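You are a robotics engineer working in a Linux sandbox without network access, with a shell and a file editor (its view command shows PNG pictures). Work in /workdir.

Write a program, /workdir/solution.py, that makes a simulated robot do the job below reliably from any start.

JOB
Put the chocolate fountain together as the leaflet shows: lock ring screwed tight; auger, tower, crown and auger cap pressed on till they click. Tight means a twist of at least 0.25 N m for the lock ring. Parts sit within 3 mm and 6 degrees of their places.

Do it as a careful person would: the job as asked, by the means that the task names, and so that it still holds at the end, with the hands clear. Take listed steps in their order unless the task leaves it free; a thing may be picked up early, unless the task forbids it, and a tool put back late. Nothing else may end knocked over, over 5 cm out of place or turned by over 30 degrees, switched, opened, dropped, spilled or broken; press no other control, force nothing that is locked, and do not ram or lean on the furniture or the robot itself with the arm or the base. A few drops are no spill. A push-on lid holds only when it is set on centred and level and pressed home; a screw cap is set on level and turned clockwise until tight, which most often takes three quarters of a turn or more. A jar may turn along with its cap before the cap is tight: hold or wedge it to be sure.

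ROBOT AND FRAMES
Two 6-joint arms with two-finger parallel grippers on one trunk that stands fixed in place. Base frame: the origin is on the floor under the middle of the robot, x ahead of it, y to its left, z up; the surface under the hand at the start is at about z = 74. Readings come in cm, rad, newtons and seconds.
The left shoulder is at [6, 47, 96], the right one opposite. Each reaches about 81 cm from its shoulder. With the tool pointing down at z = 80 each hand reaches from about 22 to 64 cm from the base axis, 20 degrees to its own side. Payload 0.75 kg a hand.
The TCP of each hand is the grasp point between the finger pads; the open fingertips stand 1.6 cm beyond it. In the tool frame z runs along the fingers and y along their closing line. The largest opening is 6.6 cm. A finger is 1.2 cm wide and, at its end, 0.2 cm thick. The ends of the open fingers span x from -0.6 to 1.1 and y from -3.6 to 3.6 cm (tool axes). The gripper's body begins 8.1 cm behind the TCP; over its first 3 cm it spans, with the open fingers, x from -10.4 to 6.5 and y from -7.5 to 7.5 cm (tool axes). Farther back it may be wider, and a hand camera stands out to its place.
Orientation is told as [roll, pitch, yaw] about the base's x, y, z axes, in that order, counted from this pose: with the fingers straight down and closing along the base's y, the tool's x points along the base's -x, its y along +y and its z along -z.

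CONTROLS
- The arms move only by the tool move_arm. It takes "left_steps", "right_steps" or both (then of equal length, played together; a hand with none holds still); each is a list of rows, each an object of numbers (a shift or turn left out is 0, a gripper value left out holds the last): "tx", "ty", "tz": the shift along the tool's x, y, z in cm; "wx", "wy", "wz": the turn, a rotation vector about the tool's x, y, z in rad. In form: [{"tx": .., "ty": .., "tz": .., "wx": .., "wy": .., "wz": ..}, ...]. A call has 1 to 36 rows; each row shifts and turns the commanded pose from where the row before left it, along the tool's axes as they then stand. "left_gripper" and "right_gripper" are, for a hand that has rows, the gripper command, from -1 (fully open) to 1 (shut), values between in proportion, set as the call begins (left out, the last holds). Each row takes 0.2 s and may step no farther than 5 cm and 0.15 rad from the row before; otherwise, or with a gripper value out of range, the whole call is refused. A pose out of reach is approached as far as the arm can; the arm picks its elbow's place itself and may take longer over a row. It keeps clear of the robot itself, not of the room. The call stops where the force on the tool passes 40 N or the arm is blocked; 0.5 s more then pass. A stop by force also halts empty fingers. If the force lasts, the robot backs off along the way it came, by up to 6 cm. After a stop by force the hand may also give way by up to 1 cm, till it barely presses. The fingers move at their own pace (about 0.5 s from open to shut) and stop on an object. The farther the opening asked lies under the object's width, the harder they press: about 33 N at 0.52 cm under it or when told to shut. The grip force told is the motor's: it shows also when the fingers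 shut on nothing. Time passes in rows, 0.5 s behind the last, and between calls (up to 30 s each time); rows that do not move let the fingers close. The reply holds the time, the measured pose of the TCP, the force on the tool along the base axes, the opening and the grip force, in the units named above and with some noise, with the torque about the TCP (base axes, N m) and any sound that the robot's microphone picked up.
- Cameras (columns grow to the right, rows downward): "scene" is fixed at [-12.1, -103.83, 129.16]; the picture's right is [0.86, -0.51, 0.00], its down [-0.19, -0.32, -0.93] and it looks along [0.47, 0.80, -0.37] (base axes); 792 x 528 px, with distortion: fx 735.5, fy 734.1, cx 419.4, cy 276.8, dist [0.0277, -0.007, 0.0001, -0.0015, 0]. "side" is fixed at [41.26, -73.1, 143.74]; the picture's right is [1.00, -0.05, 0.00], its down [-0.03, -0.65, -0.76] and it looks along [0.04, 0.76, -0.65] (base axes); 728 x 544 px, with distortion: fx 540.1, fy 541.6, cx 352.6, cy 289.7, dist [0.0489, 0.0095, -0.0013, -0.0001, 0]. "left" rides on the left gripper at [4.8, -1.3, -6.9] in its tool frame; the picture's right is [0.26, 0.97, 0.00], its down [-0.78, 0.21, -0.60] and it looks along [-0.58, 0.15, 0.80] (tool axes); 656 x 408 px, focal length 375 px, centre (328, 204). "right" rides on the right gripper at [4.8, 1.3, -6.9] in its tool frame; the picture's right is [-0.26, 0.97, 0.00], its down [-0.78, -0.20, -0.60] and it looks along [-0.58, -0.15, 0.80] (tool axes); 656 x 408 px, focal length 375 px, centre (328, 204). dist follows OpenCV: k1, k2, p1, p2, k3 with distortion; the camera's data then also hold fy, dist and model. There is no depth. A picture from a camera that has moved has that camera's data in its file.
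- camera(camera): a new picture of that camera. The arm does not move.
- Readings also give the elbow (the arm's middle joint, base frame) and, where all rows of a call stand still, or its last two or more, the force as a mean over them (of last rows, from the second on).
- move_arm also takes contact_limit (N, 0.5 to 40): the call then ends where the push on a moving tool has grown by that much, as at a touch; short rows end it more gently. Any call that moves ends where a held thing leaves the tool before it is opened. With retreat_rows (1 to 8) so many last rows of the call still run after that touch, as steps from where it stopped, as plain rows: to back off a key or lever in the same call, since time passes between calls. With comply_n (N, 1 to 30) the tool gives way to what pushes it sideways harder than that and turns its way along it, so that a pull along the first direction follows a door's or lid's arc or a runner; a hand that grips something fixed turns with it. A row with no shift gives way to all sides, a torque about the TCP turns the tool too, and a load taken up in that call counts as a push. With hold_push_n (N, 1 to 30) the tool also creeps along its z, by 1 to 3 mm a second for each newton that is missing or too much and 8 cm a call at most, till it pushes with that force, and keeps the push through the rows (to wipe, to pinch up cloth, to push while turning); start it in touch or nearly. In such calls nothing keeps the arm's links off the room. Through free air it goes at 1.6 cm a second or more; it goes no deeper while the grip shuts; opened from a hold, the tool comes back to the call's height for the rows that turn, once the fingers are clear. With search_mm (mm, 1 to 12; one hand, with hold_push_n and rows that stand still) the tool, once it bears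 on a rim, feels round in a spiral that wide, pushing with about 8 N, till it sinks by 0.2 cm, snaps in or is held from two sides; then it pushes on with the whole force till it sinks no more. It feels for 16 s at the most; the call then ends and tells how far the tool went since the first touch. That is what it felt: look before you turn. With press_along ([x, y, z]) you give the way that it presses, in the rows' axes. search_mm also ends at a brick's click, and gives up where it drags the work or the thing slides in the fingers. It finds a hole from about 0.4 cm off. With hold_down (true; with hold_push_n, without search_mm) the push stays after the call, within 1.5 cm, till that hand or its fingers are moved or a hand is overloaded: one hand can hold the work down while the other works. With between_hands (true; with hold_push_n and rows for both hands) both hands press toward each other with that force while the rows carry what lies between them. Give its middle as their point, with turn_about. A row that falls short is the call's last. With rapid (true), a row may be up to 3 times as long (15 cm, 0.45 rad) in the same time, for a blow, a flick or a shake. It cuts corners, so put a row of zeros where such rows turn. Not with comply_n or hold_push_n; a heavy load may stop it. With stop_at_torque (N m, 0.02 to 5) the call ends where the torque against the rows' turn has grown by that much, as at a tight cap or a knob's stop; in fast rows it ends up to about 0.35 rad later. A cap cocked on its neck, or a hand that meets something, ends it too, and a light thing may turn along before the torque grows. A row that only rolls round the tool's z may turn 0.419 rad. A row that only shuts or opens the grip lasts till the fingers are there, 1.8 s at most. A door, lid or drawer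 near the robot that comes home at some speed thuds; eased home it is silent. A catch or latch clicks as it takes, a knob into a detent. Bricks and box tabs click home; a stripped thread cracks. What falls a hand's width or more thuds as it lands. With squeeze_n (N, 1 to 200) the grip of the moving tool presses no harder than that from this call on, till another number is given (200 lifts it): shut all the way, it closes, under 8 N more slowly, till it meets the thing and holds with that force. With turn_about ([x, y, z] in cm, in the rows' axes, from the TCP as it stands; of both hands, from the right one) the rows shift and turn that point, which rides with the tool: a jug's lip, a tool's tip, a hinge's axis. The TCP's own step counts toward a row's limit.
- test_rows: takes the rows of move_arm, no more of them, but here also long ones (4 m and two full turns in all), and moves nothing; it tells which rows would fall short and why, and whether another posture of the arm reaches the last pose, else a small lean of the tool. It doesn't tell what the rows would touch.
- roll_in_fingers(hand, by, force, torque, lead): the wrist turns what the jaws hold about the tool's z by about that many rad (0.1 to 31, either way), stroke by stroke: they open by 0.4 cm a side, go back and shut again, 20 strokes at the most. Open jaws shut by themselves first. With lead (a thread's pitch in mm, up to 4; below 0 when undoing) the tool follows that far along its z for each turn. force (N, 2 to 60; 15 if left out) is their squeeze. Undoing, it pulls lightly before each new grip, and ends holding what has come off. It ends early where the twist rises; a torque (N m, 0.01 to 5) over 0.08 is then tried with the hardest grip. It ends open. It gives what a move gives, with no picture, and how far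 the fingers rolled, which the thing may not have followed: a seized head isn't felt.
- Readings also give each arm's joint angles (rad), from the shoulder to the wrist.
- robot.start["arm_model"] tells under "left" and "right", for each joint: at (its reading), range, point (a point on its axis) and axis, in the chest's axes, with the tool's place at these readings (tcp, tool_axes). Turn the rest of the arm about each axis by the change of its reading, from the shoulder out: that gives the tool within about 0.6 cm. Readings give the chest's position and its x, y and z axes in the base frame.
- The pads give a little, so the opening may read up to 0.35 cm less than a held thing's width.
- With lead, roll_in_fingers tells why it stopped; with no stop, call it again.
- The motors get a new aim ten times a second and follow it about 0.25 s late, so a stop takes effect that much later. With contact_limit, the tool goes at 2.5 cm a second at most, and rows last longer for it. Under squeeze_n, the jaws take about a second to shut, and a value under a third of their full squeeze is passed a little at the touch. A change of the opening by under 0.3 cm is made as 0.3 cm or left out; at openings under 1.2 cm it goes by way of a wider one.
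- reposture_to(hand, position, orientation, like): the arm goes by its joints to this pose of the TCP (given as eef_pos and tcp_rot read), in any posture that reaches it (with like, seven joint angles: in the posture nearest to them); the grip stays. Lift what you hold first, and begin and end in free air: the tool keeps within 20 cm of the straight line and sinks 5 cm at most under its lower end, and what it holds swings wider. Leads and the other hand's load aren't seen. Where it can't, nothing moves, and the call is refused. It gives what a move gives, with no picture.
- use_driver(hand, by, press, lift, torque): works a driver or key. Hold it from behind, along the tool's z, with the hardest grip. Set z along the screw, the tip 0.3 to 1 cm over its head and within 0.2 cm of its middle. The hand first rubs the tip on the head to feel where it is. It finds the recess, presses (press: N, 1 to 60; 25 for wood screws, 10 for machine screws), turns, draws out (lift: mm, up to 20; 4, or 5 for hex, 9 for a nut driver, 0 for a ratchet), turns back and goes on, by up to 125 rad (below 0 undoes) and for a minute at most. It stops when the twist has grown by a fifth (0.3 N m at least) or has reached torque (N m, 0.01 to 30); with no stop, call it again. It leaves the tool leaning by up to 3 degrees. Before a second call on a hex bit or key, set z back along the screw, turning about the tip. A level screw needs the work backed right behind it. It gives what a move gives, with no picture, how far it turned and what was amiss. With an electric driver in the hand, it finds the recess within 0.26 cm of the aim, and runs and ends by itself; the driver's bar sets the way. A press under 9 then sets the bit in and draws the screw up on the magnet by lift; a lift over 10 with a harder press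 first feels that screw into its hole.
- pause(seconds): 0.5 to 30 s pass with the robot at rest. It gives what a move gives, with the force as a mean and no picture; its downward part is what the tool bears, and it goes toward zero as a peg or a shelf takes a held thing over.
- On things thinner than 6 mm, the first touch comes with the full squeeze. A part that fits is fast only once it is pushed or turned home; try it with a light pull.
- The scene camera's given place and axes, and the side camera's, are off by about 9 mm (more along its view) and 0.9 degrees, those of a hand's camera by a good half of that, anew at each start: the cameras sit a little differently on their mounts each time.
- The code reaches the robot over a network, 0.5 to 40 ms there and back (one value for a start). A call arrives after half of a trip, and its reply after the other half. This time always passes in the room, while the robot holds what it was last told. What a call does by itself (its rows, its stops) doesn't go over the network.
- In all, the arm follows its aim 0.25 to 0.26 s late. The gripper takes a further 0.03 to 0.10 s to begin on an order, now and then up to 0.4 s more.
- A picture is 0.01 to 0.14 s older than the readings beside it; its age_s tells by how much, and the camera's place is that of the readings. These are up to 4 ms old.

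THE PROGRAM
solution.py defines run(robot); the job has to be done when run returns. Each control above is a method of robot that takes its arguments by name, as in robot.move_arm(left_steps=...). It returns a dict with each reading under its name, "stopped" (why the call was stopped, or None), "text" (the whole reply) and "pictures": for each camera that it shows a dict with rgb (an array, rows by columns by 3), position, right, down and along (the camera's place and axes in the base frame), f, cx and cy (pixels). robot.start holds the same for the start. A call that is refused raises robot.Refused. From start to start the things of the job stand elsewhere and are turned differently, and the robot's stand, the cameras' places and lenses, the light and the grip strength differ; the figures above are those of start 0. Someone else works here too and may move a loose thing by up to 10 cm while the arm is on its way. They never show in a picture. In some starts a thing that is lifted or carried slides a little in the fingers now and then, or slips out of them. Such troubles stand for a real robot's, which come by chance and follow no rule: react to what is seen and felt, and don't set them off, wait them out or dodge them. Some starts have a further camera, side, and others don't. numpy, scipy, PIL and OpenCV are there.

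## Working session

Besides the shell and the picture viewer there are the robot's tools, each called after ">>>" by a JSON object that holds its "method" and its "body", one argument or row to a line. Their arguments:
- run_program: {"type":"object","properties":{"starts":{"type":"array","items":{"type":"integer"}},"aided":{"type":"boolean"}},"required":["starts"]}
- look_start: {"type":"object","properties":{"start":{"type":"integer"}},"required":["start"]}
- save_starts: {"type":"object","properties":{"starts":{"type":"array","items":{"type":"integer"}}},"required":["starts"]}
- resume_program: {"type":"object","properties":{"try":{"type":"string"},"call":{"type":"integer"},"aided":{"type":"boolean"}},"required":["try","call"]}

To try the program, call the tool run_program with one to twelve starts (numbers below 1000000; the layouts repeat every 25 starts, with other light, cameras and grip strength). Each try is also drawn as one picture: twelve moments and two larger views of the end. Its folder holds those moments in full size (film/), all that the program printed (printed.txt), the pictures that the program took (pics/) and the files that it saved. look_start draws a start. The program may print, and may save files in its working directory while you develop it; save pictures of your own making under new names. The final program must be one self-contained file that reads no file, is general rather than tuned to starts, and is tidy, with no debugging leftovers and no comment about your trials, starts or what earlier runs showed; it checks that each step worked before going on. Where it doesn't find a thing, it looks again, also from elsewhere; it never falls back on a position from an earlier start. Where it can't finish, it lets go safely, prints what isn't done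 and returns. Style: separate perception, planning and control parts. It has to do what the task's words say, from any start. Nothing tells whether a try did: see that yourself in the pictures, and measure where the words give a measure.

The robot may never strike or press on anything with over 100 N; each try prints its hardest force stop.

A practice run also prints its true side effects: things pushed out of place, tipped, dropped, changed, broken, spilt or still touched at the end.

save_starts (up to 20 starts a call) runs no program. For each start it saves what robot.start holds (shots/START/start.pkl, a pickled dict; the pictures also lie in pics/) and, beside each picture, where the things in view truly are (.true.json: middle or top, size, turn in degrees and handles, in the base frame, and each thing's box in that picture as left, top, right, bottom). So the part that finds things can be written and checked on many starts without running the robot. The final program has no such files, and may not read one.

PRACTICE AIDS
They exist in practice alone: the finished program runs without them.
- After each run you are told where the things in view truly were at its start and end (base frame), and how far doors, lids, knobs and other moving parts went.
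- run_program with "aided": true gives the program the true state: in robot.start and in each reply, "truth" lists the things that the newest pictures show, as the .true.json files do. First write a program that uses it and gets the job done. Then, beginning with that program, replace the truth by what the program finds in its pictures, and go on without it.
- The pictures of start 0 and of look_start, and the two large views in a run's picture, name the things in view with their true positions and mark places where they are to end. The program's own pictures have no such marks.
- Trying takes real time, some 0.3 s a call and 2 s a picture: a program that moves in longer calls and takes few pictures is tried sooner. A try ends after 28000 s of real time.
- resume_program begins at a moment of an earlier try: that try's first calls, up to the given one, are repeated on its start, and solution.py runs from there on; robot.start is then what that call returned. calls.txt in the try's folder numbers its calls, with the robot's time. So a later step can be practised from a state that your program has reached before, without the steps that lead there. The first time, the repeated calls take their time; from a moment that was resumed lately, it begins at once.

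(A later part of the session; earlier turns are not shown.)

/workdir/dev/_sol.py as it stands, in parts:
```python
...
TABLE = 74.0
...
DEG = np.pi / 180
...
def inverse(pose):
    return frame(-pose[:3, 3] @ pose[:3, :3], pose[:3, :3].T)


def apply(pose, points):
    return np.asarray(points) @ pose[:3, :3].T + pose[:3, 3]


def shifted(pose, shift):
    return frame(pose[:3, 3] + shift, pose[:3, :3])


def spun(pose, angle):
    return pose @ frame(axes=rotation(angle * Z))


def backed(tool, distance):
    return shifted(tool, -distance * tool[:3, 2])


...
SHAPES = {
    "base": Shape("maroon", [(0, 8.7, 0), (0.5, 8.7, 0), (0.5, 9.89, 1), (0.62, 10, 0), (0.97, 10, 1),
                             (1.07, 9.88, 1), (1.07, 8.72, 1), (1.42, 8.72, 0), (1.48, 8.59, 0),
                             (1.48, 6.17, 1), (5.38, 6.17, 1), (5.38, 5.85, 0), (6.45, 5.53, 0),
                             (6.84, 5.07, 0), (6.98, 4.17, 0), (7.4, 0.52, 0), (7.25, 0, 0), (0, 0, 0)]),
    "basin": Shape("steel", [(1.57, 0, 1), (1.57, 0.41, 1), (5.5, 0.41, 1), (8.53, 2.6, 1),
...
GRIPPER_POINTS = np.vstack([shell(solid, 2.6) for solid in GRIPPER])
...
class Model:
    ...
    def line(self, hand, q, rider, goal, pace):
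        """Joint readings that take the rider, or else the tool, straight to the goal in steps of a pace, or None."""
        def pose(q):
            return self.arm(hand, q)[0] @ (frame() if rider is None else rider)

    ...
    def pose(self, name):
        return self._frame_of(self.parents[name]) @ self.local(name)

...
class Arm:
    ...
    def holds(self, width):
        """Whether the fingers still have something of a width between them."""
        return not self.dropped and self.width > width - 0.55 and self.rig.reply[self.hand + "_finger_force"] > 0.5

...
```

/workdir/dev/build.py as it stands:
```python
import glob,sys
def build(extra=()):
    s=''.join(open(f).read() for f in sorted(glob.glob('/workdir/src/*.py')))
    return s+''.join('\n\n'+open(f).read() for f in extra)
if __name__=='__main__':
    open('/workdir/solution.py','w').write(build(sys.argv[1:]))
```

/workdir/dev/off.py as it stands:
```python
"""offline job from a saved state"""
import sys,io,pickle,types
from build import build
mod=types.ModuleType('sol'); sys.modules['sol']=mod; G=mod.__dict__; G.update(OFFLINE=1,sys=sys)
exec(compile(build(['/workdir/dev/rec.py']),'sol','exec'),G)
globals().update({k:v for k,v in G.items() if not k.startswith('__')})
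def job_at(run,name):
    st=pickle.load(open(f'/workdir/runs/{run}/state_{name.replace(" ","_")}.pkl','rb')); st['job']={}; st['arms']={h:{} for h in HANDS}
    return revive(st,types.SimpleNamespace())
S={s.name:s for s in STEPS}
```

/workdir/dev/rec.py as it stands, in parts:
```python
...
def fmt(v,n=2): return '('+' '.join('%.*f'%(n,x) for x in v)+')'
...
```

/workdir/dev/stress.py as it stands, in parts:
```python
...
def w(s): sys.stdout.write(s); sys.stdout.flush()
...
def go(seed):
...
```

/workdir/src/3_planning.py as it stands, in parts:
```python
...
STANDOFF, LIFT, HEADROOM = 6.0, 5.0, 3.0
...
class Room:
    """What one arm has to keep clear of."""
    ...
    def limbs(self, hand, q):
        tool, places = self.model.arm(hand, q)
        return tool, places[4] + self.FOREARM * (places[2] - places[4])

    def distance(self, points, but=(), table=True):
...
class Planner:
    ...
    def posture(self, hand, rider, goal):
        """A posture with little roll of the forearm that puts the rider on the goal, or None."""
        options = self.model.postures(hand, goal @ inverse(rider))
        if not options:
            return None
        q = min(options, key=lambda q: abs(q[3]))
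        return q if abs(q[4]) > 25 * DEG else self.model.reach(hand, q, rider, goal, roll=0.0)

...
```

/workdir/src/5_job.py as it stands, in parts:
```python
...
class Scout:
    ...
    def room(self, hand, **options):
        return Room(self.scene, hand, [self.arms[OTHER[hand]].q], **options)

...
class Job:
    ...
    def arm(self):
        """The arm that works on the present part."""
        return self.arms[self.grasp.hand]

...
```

```bash
cd /workdir/runs; for s in 15 16 18 19 20 21 22 24; do echo -n "$s: "; grep -h "WRENCH" 049_start$s/log.txt | awk '{printf "%.2f ", $2}'; grep -h "FIXED lock" 049_start$s/log.txt | cut -c1-150; done; for s in 16 24 21; do echo "=== $s"; grep -B16 -A14 "lost its load" 049_start$s/log.txt | cut -c1-230; done
```

```text
15: 0.17 0.48 0.55 ** FIXED lock ring (0.02 0.00 0.00 -0.07 0.17 -0.00)  TRUE(0.0 0.0 7.4) tilt 0 yaw -175.0 baseyaw -91.0 t 366.8
16: 0.58 ** FIXED lock ring (-0.01 0.05 -0.04 -0.06 0.12 -0.00)  TRUE(0.0 0.0 7.4) tilt 0 yaw 57.0 baseyaw 6.0 t 320.1
18: 0.53 ** FIXED lock ring (0.04 -0.05 -0.00 -0.07 0.25 -0.00)  TRUE(0.0 0.0 7.4) tilt 0 yaw -92.0 baseyaw 28.0 t 323.6
19: 0.61 ** FIXED lock ring (0.01 -0.01 -0.00 -0.04 0.14 -0.00)  TRUE(0.0 0.0 7.4) tilt 0 yaw -91.0 baseyaw 101.0 t 323.8
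20: 0.72 ** FIXED lock ring (0.00 -0.04 -0.01 0.16 0.14 -0.00)  TRUE(0.0 0.0 7.4) tilt 0 yaw 94.0 baseyaw -83.0 t 309.8
21: 0.48 0.54 ** FIXED lock ring (0.00 -0.03 -0.01 0.01 0.04 -0.00)  TRUE(0.0 0.0 7.4) tilt 0 yaw -135.0 baseyaw -5.0 t 373.6
22: 0.65 ** FIXED lock ring (-0.01 -0.04 -0.01 -0.01 -0.00 -0.00)  TRUE(0.0 0.0 7.4) tilt 0 yaw -84.0 baseyaw -114.0 t 310.7
24: 0.58 ** FIXED lock ring (0.01 0.00 -0.02 0.01 -0.10 0.00)  TRUE(0.0 0.0 7.4) tilt 0 yaw -112.0 baseyaw 178.0 t 289.2
=== 16
** FIXED small tier (-0.01 0.06 0.06 0.66 -0.25 -0.00)  TRUE(0.0 0.0 18.4) tilt 0 yaw 143.0 baseyaw 6.0 t 554.3
== mount crown
== take crown
  #535 t=561.2 repo r0 (27.36 -39.76 106.01) F(5 4 3) T-0.06 w 5.69 0.0
  #536 t=562.8 repo l0 (34.01 0.55 82.09) F(-4 7 2) T-0.03 w 6.55 0.0
  #537 P230 l crown:0.87/356 
  #538 t=564.1 move l3 (35.17 -0.75 79.02) F(-3 5 3) T0.01 w 6.55 0.1
  #539 P231 l crown:0.88/449 
  #540 t=565.4 move l3 (36.08 -1.75 76.91) F(-3 6 2) T0.03 w 6.55 0.0
  #541 P232 l crown:0.87/509 
  #542 t=566.4 move l1 (36.10 -1.61 76.83) F(0 -1 -1) T0.00 w 6.55 0.0
    settled True (-0.00 0.04 -0.04) (0.2 -0.1) q (62 44 86 -23 25 32)
    took left tilt 30 cost 0.0
  #543 t=567.8 move l1 (36.08 -1.60 76.82) F(0 -2 -0) T0.00 w 5.3 33.0
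== bring crown
  #544 t=569.9 move l5 (36.20 -1.52 81.69) F(-0 1 -0) T0.00 w 0.0 19.0 stopped in row 5 (left hand): the held thing left the tool; the commanded pose is now the measured one
** SAID crown: the left hand has lost its load
== free_hands crown
  #545 t=571.0 move l1 (36.12 -1.55 81.65) F(-1 0 1) T0.02 w 6.59 0.1
  #546 t=572.7 move l6 (34.30 0.29 88.00) F(4 -6 -2) T0.03 w 6.59 0.0
  #547 t=573.5 move r1 (27.30 -39.80 106.03) F(-0 1 1) T0.00 w 6.59 0.0
  #548 t=575.0 move r5 (28.68 -38.96 111.86) F(-4 -2 -4) T-0.04 w 6.59 0.0
== mount crown
== find crown
  #549 t=577.4 repo l0 (27.43 40.54 106.09) F(3 -2 3) T0.08 w 6.59 0.1
  #550 t=578.9 repo r0 (29.02 -12.18 100.20) F(-4 -7 -2) T0.06 w 6.59 0.1
  #551 P233 r (disturbed) base:0.88/33 (disturbed) basin:0.65/150 large tier:0.85/41 medium tier:0.88/32 
crown spotted:0.68/152   #552 t=581.3 repo r0 (28.63 -13.10 89.76) F(4 5 -1) T-0.04 w 6.59 0.0
  #553 P234 r base:0.84/55 basin:0.73/164 large tier:0.80/64 crown:0.67/201 lock ring:0.76/25 
== take crown
  #554 t=587.6 repo r0 (27.35 -39.81 106.02) F(0 1 -4) T-0.06 w 6.59 0.1
=== 24
== mount crown
== take crown
  #506 t=539.6 repo r0 (26.58 -40.30 106.32) F(4 3 2) T-0.08 w 5.71 0.0
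  #507 t=541.7 repo l0 (51.15 22.18 93.82) F(-7 3 -1) T0.03 w 6.55 0.0
  #508 t=543.2 repo l0 (55.09 9.53 82.19) F(-9 6 1) T0.01 w 6.55 0.1
  #509 P226 l (disturbed) crown:0.84/334 
  #510 t=544.5 move l3 (55.18 8.60 79.18) F(-9 5 2) T0.01 w 6.55 0.1
  #511 P227 l crown:0.90/465 
  #512 t=545.8 move l3 (55.43 7.61 76.93) F(-9 6 2) T-0.11 w 6.55 0.1
  #513 P228 l crown:0.87/548 
  #514 t=546.7 move l1 (55.29 7.58 76.91) F(-5 3 0) T0.02 w 6.55 0.1
    settled True (0.09 -0.02 0.03) (-0.1 0.1) q (32 58 57 28 47 -62)
    took left tilt 30 cost 0.1
  #515 t=548.1 move l1 (55.28 7.57 76.91) F(-4 3 0) T0.08 w 5.25 27.1
== bring crown
  #516 t=550.2 move l5 (55.45 7.61 82.04) F(-0 1 -0) T0.03 w 0.0 20.6 stopped in row 5 (left hand): the held thing left the tool; the commanded pose is now the measured one
** SAID crown: the left hand has lost its load
== free_hands crown
  #517 t=551.3 move l1 (55.45 7.61 82.04) F(0 -1 -1) T-0.01 w 6.58 0.0
  #518 t=552.9 move l5 (54.93 10.34 88.59) F(9 -7 -1) T0.09 w 6.58 0.0
  #519 t=553.8 move r1 (26.52 -40.32 106.34) F(0 1 1) T-0.06 w 6.61 0.0
  #520 t=555.3 move r5 (28.09 -39.50 112.23) F(-5 -3 -4) T0.11 w 6.61 0.1
== mount crown
== find crown
  #521 t=556.4 repo r0 (26.71 -40.19 106.31) F(4 2 2) T-0.09 w 6.61 0.1
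  #522 t=558.1 repo l0 (46.29 15.16 100.29) F(1 -0 -4) T-0.06 w 6.58 0.1
  #523 P229 l basin:0.82/38 
crown spotted:0.67/150   #524 t=559.8 repo l0 (47.45 13.41 92.84) F(1 -1 2) T-0.03 w 6.58 0.0
  #525 P230 l crown:0.72/188 
== take crown
  #526 t=564.1 repo l0 (53.20 9.30 82.62) F(1 -1 2) T0.03 w 6.58 0.0
=== 21
  #78 t=89.2 repo r0 (28.30 -39.17 105.70) F(4 1 2) T0.12 w 6.61 0.1
  #79 t=90.2 move l1 (43.43 -1.65 89.42) F(7 -9 -1) T-0.07 w 6.38 0.1
  #80 t=91.6 repo l0 (57.03 18.31 88.64) F(10 -6 -2) T0.05 w 6.38 0.0
  #81 t=92.5 repo l0 (54.71 19.26 81.46) F(2 0 2) T-0.04 w 6.38 0.1
  #82 P37 l basin:0.74/57 sealing ring:0.90/212 
  #83 t=94.0 move l4 (55.52 18.26 78.12) F(-7 4 2) T0.01 w 6.38 0.1
  #84 P38 l sealing ring:0.91/277 
  #85 t=95.3 move l3 (56.37 17.54 75.85) F(-8 5 2) T-0.04 w 6.38 0.1
  #86 P39 l sealing ring:0.94/343 
  #87 t=96.1 move l1 (56.35 17.54 75.84) F(4 -2 -3) T0.03 w 6.38 0.0
  #88 t=96.9 move l1 (56.31 17.55 75.82) F(5 -2 -2) T0.04 w 6.38 0.0
    settled True (-0.10 -0.09 -0.10) (0.0 0.0) q (29 48 78 10 32 -28)
    took left tilt 24 cost 0.9
  #89 t=97.8 move l1 (56.18 17.63 75.76) F(-3 1 -0) T0.03 w 3.88 2.2
== bring sealing ring
  #90 t=99.5 move l5 (56.13 17.69 78.78) F(-4 2 -0) T0.01 w 3.88 2.3 stopped in row 4 (left hand): the held thing left the tool; the commanded pose is now the measured one
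** SAID sealing ring: the left hand has lost its load
== free_hands sealing ring
  #91 t=100.4 move l1 (56.19 17.63 78.79) F(0 -2 1) T0.00 w 6.35 0.0
  #92 t=102.0 move l5 (54.98 19.18 85.50) F(10 -6 -3) T-0.01 w 6.35 0.0
== mount sealing ring
== find sealing ring
  #93 t=102.8 move l1 (54.94 19.21 85.48) F(8 -4 -2) T0.00 w 6.35 0.1
  #94 t=104.5 repo l0 (46.20 23.94 99.45) F(-1 1 -5) T-0.07 w 6.35 0.0
  #95 P40 l base:0.62/26 basin:0.85/54 auger:0.86/51 
sealing ring spotted:0.80/91   #96 t=105.8 move l1 (46.17 23.96 99.56) F(-0 2 -4) T-0.02 w 6.35 0.0
  #97 t=106.8 repo l0 (48.84 22.30 92.14) F(2 -1 3) T0.03 w 6.35 0.0
  #98 P41 l basin:0.97/40 sealing ring:0.79/117 
== take sealing ring
  #99 t=109.3 repo l0 (54.44 19.33 81.34) F(1 -2 3) T0.04 w 6.35 0.1
  #100 P42 l basin:0.70/63 sealing ring:0.91/219 
```

```bash
cd /workdir; cat src/4_control.py
```

```text
# ======================================================================================
# Control
# ======================================================================================

LEAST_TWIST, AMPLE_TWIST = 0.4, 0.5  # N m as read, which is with the joints' friction


class Rig:
    """The robot with its latest readings."""

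    def __init__(self, robot):
        self.robot = robot
        self.chains = {hand: Chain(hand, robot.start) for hand in HANDS}
        self.scene = Scene(self.chains)
        self.model, self.clicks = self.scene.model, 0
        self.note(robot.start)
        self.arms = {hand: Arm(self, hand) for hand in HANDS}

    def listen(self, reply):
        self.clicks += any(sound in reply.get("text", "").partition("heard")[2] for sound in ("click", "snap"))
        return reply

    def note(self, reply):
        self.reply = self.listen(reply)
        self.poses = {hand: frame(reply[hand + "_eef_pos"],
                                  Rotation.from_euler("xyz", reply[hand + "_tcp_rot"]).as_matrix() @ DOWNWARD)
                      for hand in HANDS}
        self.joints = {hand: self.chains[hand].refined(np.delete(reply[hand + "_joint angles"], 2), self.poses[hand])
                       for hand in HANDS}
        self.widths = {hand: reply[hand + "_width"] for hand in HANDS}
        self.model.moved_to(self.joints)

    def view(self, hand):
        picture = self.listen(self.robot.camera(camera=hand))["pictures"][hand]
        return View(hand, Image(picture["rgb"]), self.joints, self.widths)


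class Arm:
    """One soft arm. A joint moves only once its aim leads it by enough to overcome its friction."""

    STIFFNESS = np.array([70.0, 230.0, 220.0, 10.0, 100.0, 8.0])
    FRICTION = np.array([0.23, 0.15, 0.26, 0.17, 0.13, 0.38]) * DEG
    DROOP = np.array([(0, 0, 0), (0.89, 0.58, 0.27), (0, 0.58, 0.2), (0, 0, 0.5), (0, 0, 0.6), (0, 0, 0)]) * DEG / 30
    HARDEST = 33.0
    SCATTER = np.array([0.04, 0.08, 0.08, 0.04, 0.04, 0.05]) * DEG

    def __init__(self, rig, hand):
        self.rig, self.hand, self.chain, self.model = rig, hand, rig.chains[hand], rig.model
        self.aim, self.trim, self.dropped = rig.poses[hand], np.zeros(6), False

    @property
    def q(self):
        return self.rig.joints[self.hand]

    @property
    def width(self):
        return self.rig.widths[self.hand]

    @property
    def pose(self):
        return self.model.arm(self.hand, self.q)[0]

    def holds(self, width):
        """Whether the fingers still have something of a width between them."""
        return not self.dropped and self.width > width - 0.55 and self.rig.reply[self.hand + "_finger_force"] > 0.5

    @property
    def twist(self):
        """The torque against a clockwise turn about the vertical, as the wrist's roll feels it."""
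        along = self.pose[:3, 2]
        return along @ self.rig.reply[self.hand + "_wrist_torque"] / along[2]

    def aim_for(self, q, heading=0.0, lead=0.0):
        """The aim that brings the joints to q from one side, against their sag and friction, with some lead."""
        pose, places, axes = self.chain.forward(q)
        links = np.diff([places[0], places[2], places[4], pose[:3, 3]], axis=0)
        sag = (self.DROOP * (axes @ np.cross(links, Z).T)).sum(1)
        friction = self.FRICTION + 0.5 * abs(sag)
        return q + sag + self.trim + lead + friction * (np.tanh(2 * lead / friction) if heading is None else heading)

    def learn(self, miss, heading):
        """Trims the sag, which grows with a load, by how far the joints have missed their goal in free air."""
        self.trim = np.clip(0.95 * self.trim + 0.15 * miss * abs(heading) * [0, 1, 1, 0, 0, 0], -0.3 * DEG, 0.3 * DEG)

    def went_through(self, reply):
        """Takes a reply in, and tells whether the arm has followed its aim to the end."""
        self.rig.note(reply)
        self.dropped |= "left the tool" in reply["text"]
        if reply["stopped"] or "as far as the arm can" in reply["text"]:
            self.aim = self.rig.poses[self.hand]
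            return False
        return True

    def send(self, aims, rest=0, **options):
        """Moves the aim through joint angles. Tells whether the arm went through with it."""
        rows = []
        for pose in (self.chain.forward(aim)[0] for aim in aims):
            change = difference(pose, self.aim)
            count = int(max(norm(change[:3]) / 4.5, norm(change[3:]) / 0.14)) + 1
            for _ in range(count):
                row = np.r_[change[:3] @ self.aim[:3, :3], change[3:] @ self.aim[:3, :3]] / count
                rows.append(dict(zip(("tx", "ty", "tz", "wx", "wy", "wz"), row.tolist())))
                self.aim = nudged(self.aim, change / count)
        rows += [{}] * rest
        calls = ({self.hand + "_steps": rows[first:first + 36], **options} for first in range(0, len(rows), 36))
        return all(self.went_through(self.rig.robot.move_arm(**call)) for call in calls)

    def grip(self, opening):
        """Sets the fingers to an opening; at 0 they shut on what is there. Tells whether they were not stopped."""
        done = (opening and abs(opening - self.width) < 0.1
                or self.send([], rest=1, **{self.hand + "_gripper": float(np.clip(1 - 2 * opening / OPENING, -1, 1))}))
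        self.dropped = False
        return done

    def swing(self, q):
        """Goes by the joints through free air, in halves where the robot finds no way for the whole."""
        aim = np.clip(self.aim_for(q, np.clip((q - self.q) / DEG, -1, 1)), Chain.LOW + 0.01, Chain.HIGH - 0.01)
        pose = self.chain.forward(aim)[0]
        angles = Rotation.from_matrix(pose[:3, :3] @ DOWNWARD).as_euler("xyz")
        try:
            reply = self.rig.robot.reposture_to(hand=self.hand, position=pose[:3, 3].tolist(),
                                                orientation=angles.tolist(), like=np.insert(aim, 2, 0).tolist())
        except self.rig.robot.Refused:
            return abs(q - self.q).max() > 15 * DEG and self.swing((self.q + q) / 2) and self.swing(q)
        self.aim = pose
        return self.went_through(reply)

    def follow(self, path, free=True, force=0.0, point=Z, **options):
        """Moves through joint angles, leading each joint by its friction, and bearing down with a force at a point."""
        headings = np.diff([self.q, *path], axis=0)
        headings = np.sign(headings) * (abs(headings) > 1e-6)
        done = self.send([self.aim_for(q, heading, self.lead(q, force, point)) for q, heading in zip(path, headings)],
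                         **options)
        if done and free and path:
            self.learn(path[-1] - self.q, headings[-1])
        return done

    def go(self, path, **options):
        """Follows a path on which nothing should stop the arm."""
        if not self.follow(path, **options):
            raise Setback(f"the {self.hand} hand has lost its load" if self.dropped else
                          f"the {self.hand} arm was stopped")

    def slide(self, rider, goal, pace=1.2, **options):
        """Takes a frame that rides on the tool straight to a goal."""
        path = self.model.line(self.hand, self.q, rider, goal, pace)
        if path is None:
            raise Setback("a straight move leaves the arm's reach")
        still = abs(path[-1] - self.q) < 0.04 * DEG
        self.go([np.where(still, self.q, q) for q in path], **options)

    def sweep(self, rider, goal):
        """Works a part that bears on a rim through the middle of its goal, and round about it."""
        toward = unit((goal[:3, 3] - (self.pose @ rider)[:3, 3]) * [1, 1, 0] + 1e-6)
        shifts = ([reach * toward for reach in np.arange(-0.1, 0.4, 0.08)]
                  + [rotation(angle * Z) @ toward * (0.4 - 0.025 * angle) for angle in np.arange(0.6, 13, 0.6)])
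        path = [self.model.reach(self.hand, self.q, rider, shifted(goal, shift)) for shift in shifts]
        self.go([q for q in path if q is not None], free=False)

    def settle(self, rider, goal, across, along, turn=0.6 * DEG, tries=5):
        """Brings the rider onto the goal's z axis within tolerances, moving as few joints as will do."""
        tolerance = np.array([across, across, along, turn, turn])
        for attempt in range(tries):
            error, slopes = self.model.miss(self.hand, self.q, rider, upright_on(goal, self.pose @ rider))
            error, slopes = error[:5] / tolerance, slopes[:5] / tolerance[:, None]
            if max(norm(error[:2]), abs(error[2]), norm(error[3:])) < 1 + 0.15 * attempt:
                return True
            scatter = np.linalg.norm(slopes, axis=0) * self.SCATTER
            choices = []
            for used in list(itertools.product((0, 1), repeat=6))[1:]:
                levers = slopes * used
                moves = np.linalg.solve(levers.T @ levers + 100 * np.eye(6), levers.T @ error)
                choices.append((norm(levers @ moves - error) ** 2 + (scatter ** 2 + 0.05) @ used
                                + 100 * moves @ moves, moves))
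            self.go([self.q + min(choices, key=lambda choice: choice[0])[1]])
        return False

    def lead(self, q, force, point):
        """How far the joints' aims have to lead q for a downward force (N) at a point of the tool."""
        return -force * self.model.levers(self.hand, q, point)[2] / 100 / self.STIFFNESS

    def push(self, force, point, rows=4, toward=None):
        """Bears down on what the tool touches, and may draw the tool toward a nearby pose as well."""
        q = self.model.reach(self.hand, self.q, None, toward) if toward is not None else None
        lead = self.lead(self.q, force, point) + (0.0 if q is None else q - self.q)
        return self.blend(self.aim_for(self.q, None, lead), rows)

    def press(self, point):
        """Bears down on a point of the tool, harder at each yield, and keeps the tool from wandering off sideways."""
        start, offset, level = self.pose, np.zeros(6), np.array([1, 1, 0, 1, 1, 1])
        for force in (6, 11, 16, 20, 24, 27, 30, 33, 36):
            drift = difference(start, self.pose) * level
            offset += 0.6 * drift
            if (self.rig.reply[self.hand + "_contact_force"][2] > self.HARDEST
                    or not self.push(force, point, toward=nudged(self.pose, drift + offset))):
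                return
            yield True

    def wrench(self, rider, goal):
        """Twists what the fingers hold clockwise, under a light push. Gives the most twist."""
        self.push(3, rider[:3, 3], rows=2)
        start, most = self.q, 0.0
        for angle in range(2, 13, 2):
            q = self.model.reach(self.hand, start, rider, spun(goal, -angle * DEG))
            if q is None or not self.send([self.aim_for(q, None, self.lead(q, 3, rider[:3, 3]))]):
                break
            most = max(most, (self.twist + self.rig.reply[self.hand + "_wrist_torque"][2]) / 2)
            if most > AMPLE_TWIST:
                break
        self.blend(self.aim_for(self.q) + (self.chain.refined(self.q, self.aim) - self.q) * [0, 0, 0, 0, 0, 0.5], 3)
        return most

    def relax(self):
        """Takes the aim back to where the arm is, so that it bears on nothing."""
        return self.blend(self.aim_for(self.q), 3)

    def blend(self, aim, rows):
        last = self.chain.refined(self.q, self.aim)
        return self.send([last + (aim - last) * (k + 1) / rows for k in range(rows)])
```

```bash
cd /workdir/dev; python build.py; cp -r ../src ../src_v9; export OMP_NUM_THREADS=1 OPENBLAS_NUM_THREADS=1; (timeout 1700 python stress.py 12 100 > /tmp/st_a.txt 2>&1 &  timeout 1700 python stress.py 112 200 > /tmp/st_b.txt 2>&1; wait); cat /tmp/st_a.txt /tmp/st_b.txt | grep -v "CUT OFF" | wc -l;  cat /tmp/st_a.txt /tmp/st_b.txt | grep '!!\|/c\|Error'
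```

```text
Still running in the background as job /tmp/bash_jobs.1000/1fc8361d22fd (pid 6940).
```

```bash
cat /tmp/bash_jobs.1000/1fc8361d22fd/stdout; echo; cat /tmp/st_a.txt /tmp/st_b.txt | grep "tower\|basin\|auger " | cut -c1-220
```

```text
82
21 base(51 8) !!auger cap NOSHIFT at(65 11)(0.0 0.0) !!auger cap FAIL
28 base(51 -3) tower:r-90/c6
52 base(47 7) !!lock ring NOSHIFT at(63 7)(0.0 0.0) !!lock ring FAIL
134 base(55 6) [small tier r0@2.7 c0 (32 -31)->(34 2) 0s] crown:r50/c8
141 base(33 -0) tower:r-90/c6
143 base(43 16) early [auger cap l30@1.15 c0 (59 12)->(46 50) 0s] [small tier r15@2.7 c0 (59 -19)->(34 -2) 0s] crown:r50/c8
149 base(35 1) tower:r-90/c7
150 base(33 15) [sealing ring l44@0.5 c2 (65 6)->(50 26) 0s] !!lock ring NOSHIFT at(72 38)(0.0 0.0) !!lock ring FAIL
151 base(44 3) tower:r-90/c7
152 base(38 1) !!tower NOSHIFT at(67 -16)(0.5 -0.9) !!tower FAIL

15 base(49 12) [tower r120@5.7 c2 (65 -34)->(57 -38) 1s] [small tier r0@2.7 c0 (43 -20)->(34 2) 0s] [crown r0@2.15 c0 (41 -30)->(34 2) 0s]
21 base(51 8) !!auger cap NOSHIFT at(65 11)(0.0 0.0) !!auger cap FAIL
25 base(35 12) [tower r120@5.7 c4 (63 -19)->(45 -40) 1s]
28 base(51 -3) tower:r-90/c6
** CUT OFF tower
31 base(54 -3) early [tower r70@5.7 c5 (74 -28)->(30 -23) 1s]
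44 base(36 1) [tower r105@5.7 c1 (62 -37)->(47 -8) 1s]
46 base(54 -2) [tower r120@5.7 c2 (64 -29)->(55 -20) 1s]
120 base(53 -3) [tower r120@5.7 c1 (66 -42)->(49 -40) 1s]
123 base(49 -3) [tower r120@5.7 c1 (57 -23)->(41 -40) 1s]
141 base(33 -0) tower:r-90/c6
** CUT OFF auger cap
143 base(43 16) early [auger cap l30@1.15 c0 (59 12)->(46 50) 0s] [small tier r15@2.7 c0 (59 -19)->(34 -2) 0s] crown:r50/c8
144 base(51 -3) [tower r120@5.7 c1 (63 -34)->(32 -33) 1s]
149 base(35 1) tower:r-90/c7
151 base(44 3) tower:r-90/c7
152 base(38 1) !!tower NOSHIFT at(67 -16)(0.5 -0.9) !!tower FAIL
```

```bash
cd /workdir/dev; cat > h4.py <<'EOF'
import stress
from stress import *
class Stop(Exception): pass
def stop(step): raise Stop
P.is_cut_off=stop
for seed,n in ((21,'auger cap'),(52,'lock ring'),(150,'lock ring')):
    try: go(seed)
    except Stop: pass
    step=S[n]; w(f'{seed} '+' '.join(f'{k}{fmt(m.pose(k)[:2,3],0)}' for k in m.parents)+'\n')
    hand='left'; room=Room(sc,hand)
    for tilt in (15,30,38,44,50,60,-30,-38,-44):
        hold=step.holds[0]; grasp=hold.tool(tilt*DEG); out=[]
        for spin in np.arange(24)*15*DEG:
            q=P.posture(hand,inverse(grasp),spun(m.pose(step.name),spin))
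            if q is None: continue
            tool=m.arm(hand,q)[0]; away=m.line(hand,q,None,backed(tool,STANDOFF),STANDOFF); lifted=m.line(hand, q, None, shifted(tool, Z * LIFT), LIFT)
            pts=apply(tool,GRIPPER_POINTS); fore=room.limbs(hand,q)[1]
            near=min(room.parts,key=lambda k:SHAPES[k].distance(apply(room.parts[k],pts)).min())
            out.append('%.0f:b%.1f(%s) z%.1f f%.1f%s%s'%(np.degrees(np.arctan2(tool[1,2],tool[0,2])),room.distance(pts),near[:5],pts[:,2].min()-TABLE,room.distance(fore)-3.8,'' if away else 'X','' if lifted else 'L'))
        w(f'{hand} {tilt} '+' | '.join(out)+'\n')
EOF
python h4.py
```

```text
21 base(51 8) basin(43 46) sealing ring(70 39) large tier(33 -5) medium tier(68 -28) small tier(39 -34) lock ring(71 20) auger(50 31) tower(60 -46) crown(55 -24) auger cap(65 11) block(50 31)
left 15 
left 30 -30:b0.0(base) z4.3 f6.7
left 38 -60:b0.1(base) z3.1 f2.0 | -45:b0.0(base) z3.1 f4.2 | -30:b0.0(base) z3.1 f6.5 | -15:b0.0(base) z3.1 f5.7
left 44 0:b0.0(base) z2.1 f2.9 | -60:b0.1(base) z2.1 f1.1 | -44:b0.0(base) z2.1 f3.2 | -30:b0.0(base) z2.1 f5.8 | -16:b0.0(base) z2.1 f4.7
left 50 0:b0.0(base) z1.1 f1.7 | -60:b0.0(base) z1.1 f-0.5 | -45:b0.0(base) z1.1 f2.1 | -31:b0.0(base) z1.1 f5.1 | -15:b0.0(base) z1.1 f3.9
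left 60 0:b-0.6(base) z-0.6 f0.6 | -60:b-0.6(base) z-0.6 f-2.4 | -42:b-0.6(base) z-0.6 f1.7 | -30:b-0.6(base) z-0.6 f4.7 | -17:b-0.6(base) z-0.6 f2.8
left -30 -45:b0.0(base) z4.6 f4.8 | -15:b0.0(base) z4.6 f6.9
left -38 -60:b0.2(base) z2.5 f1.8 | -45:b0.0(base) z2.5 f3.9 | -15:b0.0(base) z2.5 f5.3 | 0:b0.0(base) z2.5 f3.9
left -44 -60:b0.1(base) z0.9 f0.7 | -44:b0.0(base) z0.9 f2.9 | -16:b0.0(base) z0.9 f4.5 | 0:b0.0(base) z0.9 f2.5
52 base(47 7) basin(42 45) sealing ring(68 27) large tier(32 -18) medium tier(68 -34) small tier(49 -30) lock ring(63 7) auger(59 37) tower(57 -25) crown(30 -31) auger cap(34 16) block(59 37)
left 15 
left 30 
left 38 -45:b0.0(base) z2.8 f8.5 | -30:b0.0(base) z2.8 f6.1 | -15:b0.0(base) z2.8 f4.6
left 44 -60:b0.0(base) z1.9 f9.7 | -44:b0.0(base) z1.9 f7.6 | -31:b0.0(base) z1.9 f5.1 | -15:b0.0(base) z1.9 f3.0
left 50 -60:b0.0(base) z0.9 f8.9 | -43:b0.0(base) z0.9 f6.3 | -33:b0.0(base) z0.9 f4.8 | -15:b0.0(base) z0.9 f1.4
left 60 -60:b-0.8(base) z-0.8 f7.8 | -42:b-0.8(base) z-0.8 f4.4 | -32:b-0.8(base) z-0.8 f2.6 | -17:b-0.8(base) z-0.8 f0.4
left -30 
left -38 -60:b0.3(base) z2.3 f10.2 | -45:b0.0(base) z2.3 f8.3 | -30:b0.0(base) z2.3 f5.8 | -15:b0.0(base) z2.3 f4.1
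left -44 -60:b0.0(base) z0.7 f9.4 | -44:b0.0(base) z0.7 f7.2 | -31:b0.0(base) z0.7 f4.8 | -15:b0.0(base) z0.7 f2.5
150 base(33 15) basin(43 39) sealing ring(65 6) large tier(34 -13) medium tier(60 -10) small tier(66 -23) lock ring(72 38) auger(61 39) tower(44 -36) crown(54 2) auger cap(31 53) block(61 39)
left 15 
left 30 -0:b-0.4(auger) z4.1 f-2.0 | 15:b-0.4(auger) z4.1 f-0.6 | 30:b0.7(auger) z4.1 f1.2 | -45:b-0.6(auger) z4.1 f3.0 | -30:b0.8(auger) z4.1 f1.1 | -15:b-0.6(auger) z4.1 f-1.2
left 38 -0:b-0.5(auger) z2.8 f-3.0 | 15:b-0.6(auger) z2.8 f-0.8 | 30:b-0.1(block) z2.8 f2.1 | -45:b-0.6(auger) z2.8 f4.1 | -30:b-0.5(auger) z2.8 f1.2 | -15:b-0.6(auger) z2.8 f-1.8
left 44 -2:b-1.1(block) z1.9 f-1.6 | 15:b-1.1(block) z1.9 f0.2 | 30:b-0.8(block) z1.9 f3.0 | -45:b-0.6(auger) z1.9 f5.0 | -30:b-1.1(block) z1.9 f2.1 | -13:b-1.1(block) z1.9 f-0.8
left 50 -7:b-1.2(block) z0.9 f0.1 | 16:b-1.2(block) z0.9 f1.6 | 30:b-0.8(block) z0.9 f4.1 | -45:b-0.6(auger) z0.9 f6.0 | -31:b-1.2(block) z0.9 f3.4 | -8:b-1.2(block) z0.9 f0.1
left 60 -1:b-1.2(block) z-0.8 f2.1 | 15:b-1.2(block) z-0.8 f3.3 | 30:b-1.2(block) z-0.8 f5.8 | -45:b-1.2(block) z-0.8 f7.6 | -30:b-1.2(block) z-0.8 f4.9 | -14:b-1.2(block) z-0.8 f2.7
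left -30 -45:b-0.6(auger) z4.4 f3.3 | -30:b0.2(auger) z4.4 f0.9 | -15:b-0.6(auger) z4.4 f-1.4 | -0:b-0.4(auger) z4.4 f-2.4 | 15:b-0.6(auger) z4.4 f-0.7 | 30:b0.2(auger) z4.4 f1.4
left -38 -45:b-0.6(auger) z2.3 f4.4 | -30:b-0.6(auger) z2.3 f1.5 | -15:b-0.5(auger) z2.3 f-1.5 | -0:b-0.4(auger) z2.3 f-2.7 | 15:b-0.6(auger) z2.3 f-0.6 | 30:b0.2(auger) z2.3 f2.4
left -44 -45:b-0.6(auger) z0.7 f5.4 | -30:b-0.6(auger) z0.7 f2.4 | -13:b-0.6(block) z0.7 f-0.4 | -2:b-0.6(block) z0.7 f-1.1 | 15:b-0.6(block) z0.7 f0.6 | 30:b0.1(auger) z0.7 f3.3
```

```bash
cd /workdir/dev; python build.py; awk 'length>120' /workdir/solution.py; grep -n "truth\|open(\|pickle\|imwrite\|SGN" /workdir/solution.py; md5sum /workdir/solution.py; wc -l /workdir/solution.py; grep -n "#" /workdir/solution.py | grep -v "=====\|-----" | cut -c1-170
```

```text
0aaf44427aae097689de3f46d091ade6  /workdir/solution.py
2381 /workdir/solution.py
36:# Geometry
120:# The parts
262:# The robot's build
372:# Perception
578:    YIELD = np.r_[[0] * 17, [0.2] * 3, [0.01] * 3]  # the play of an arm that bears on something
796:            for i in range(1, len(heights)):  # the leaflet leans away from the robot
822:# How the parts that can do so lie on their sides: the lean of the axis in degrees, and the height of the middle.
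825:RINGS = ("sealing ring", "lock ring")  # whichever side faces up, or toward the robot, counts as the top
1178:# Planning
1601:# Control
1604:LEAST_TWIST, AMPLE_TWIST = 0.4, 0.5  # N m as read, which is with the joints' friction
1822:# The job
2247:        if stopped:  # a stop leaves the aim unknown, and a swing sets it anew
2254:        rider[1, 3] = 0  # the fingers centre themselves on the ring
```

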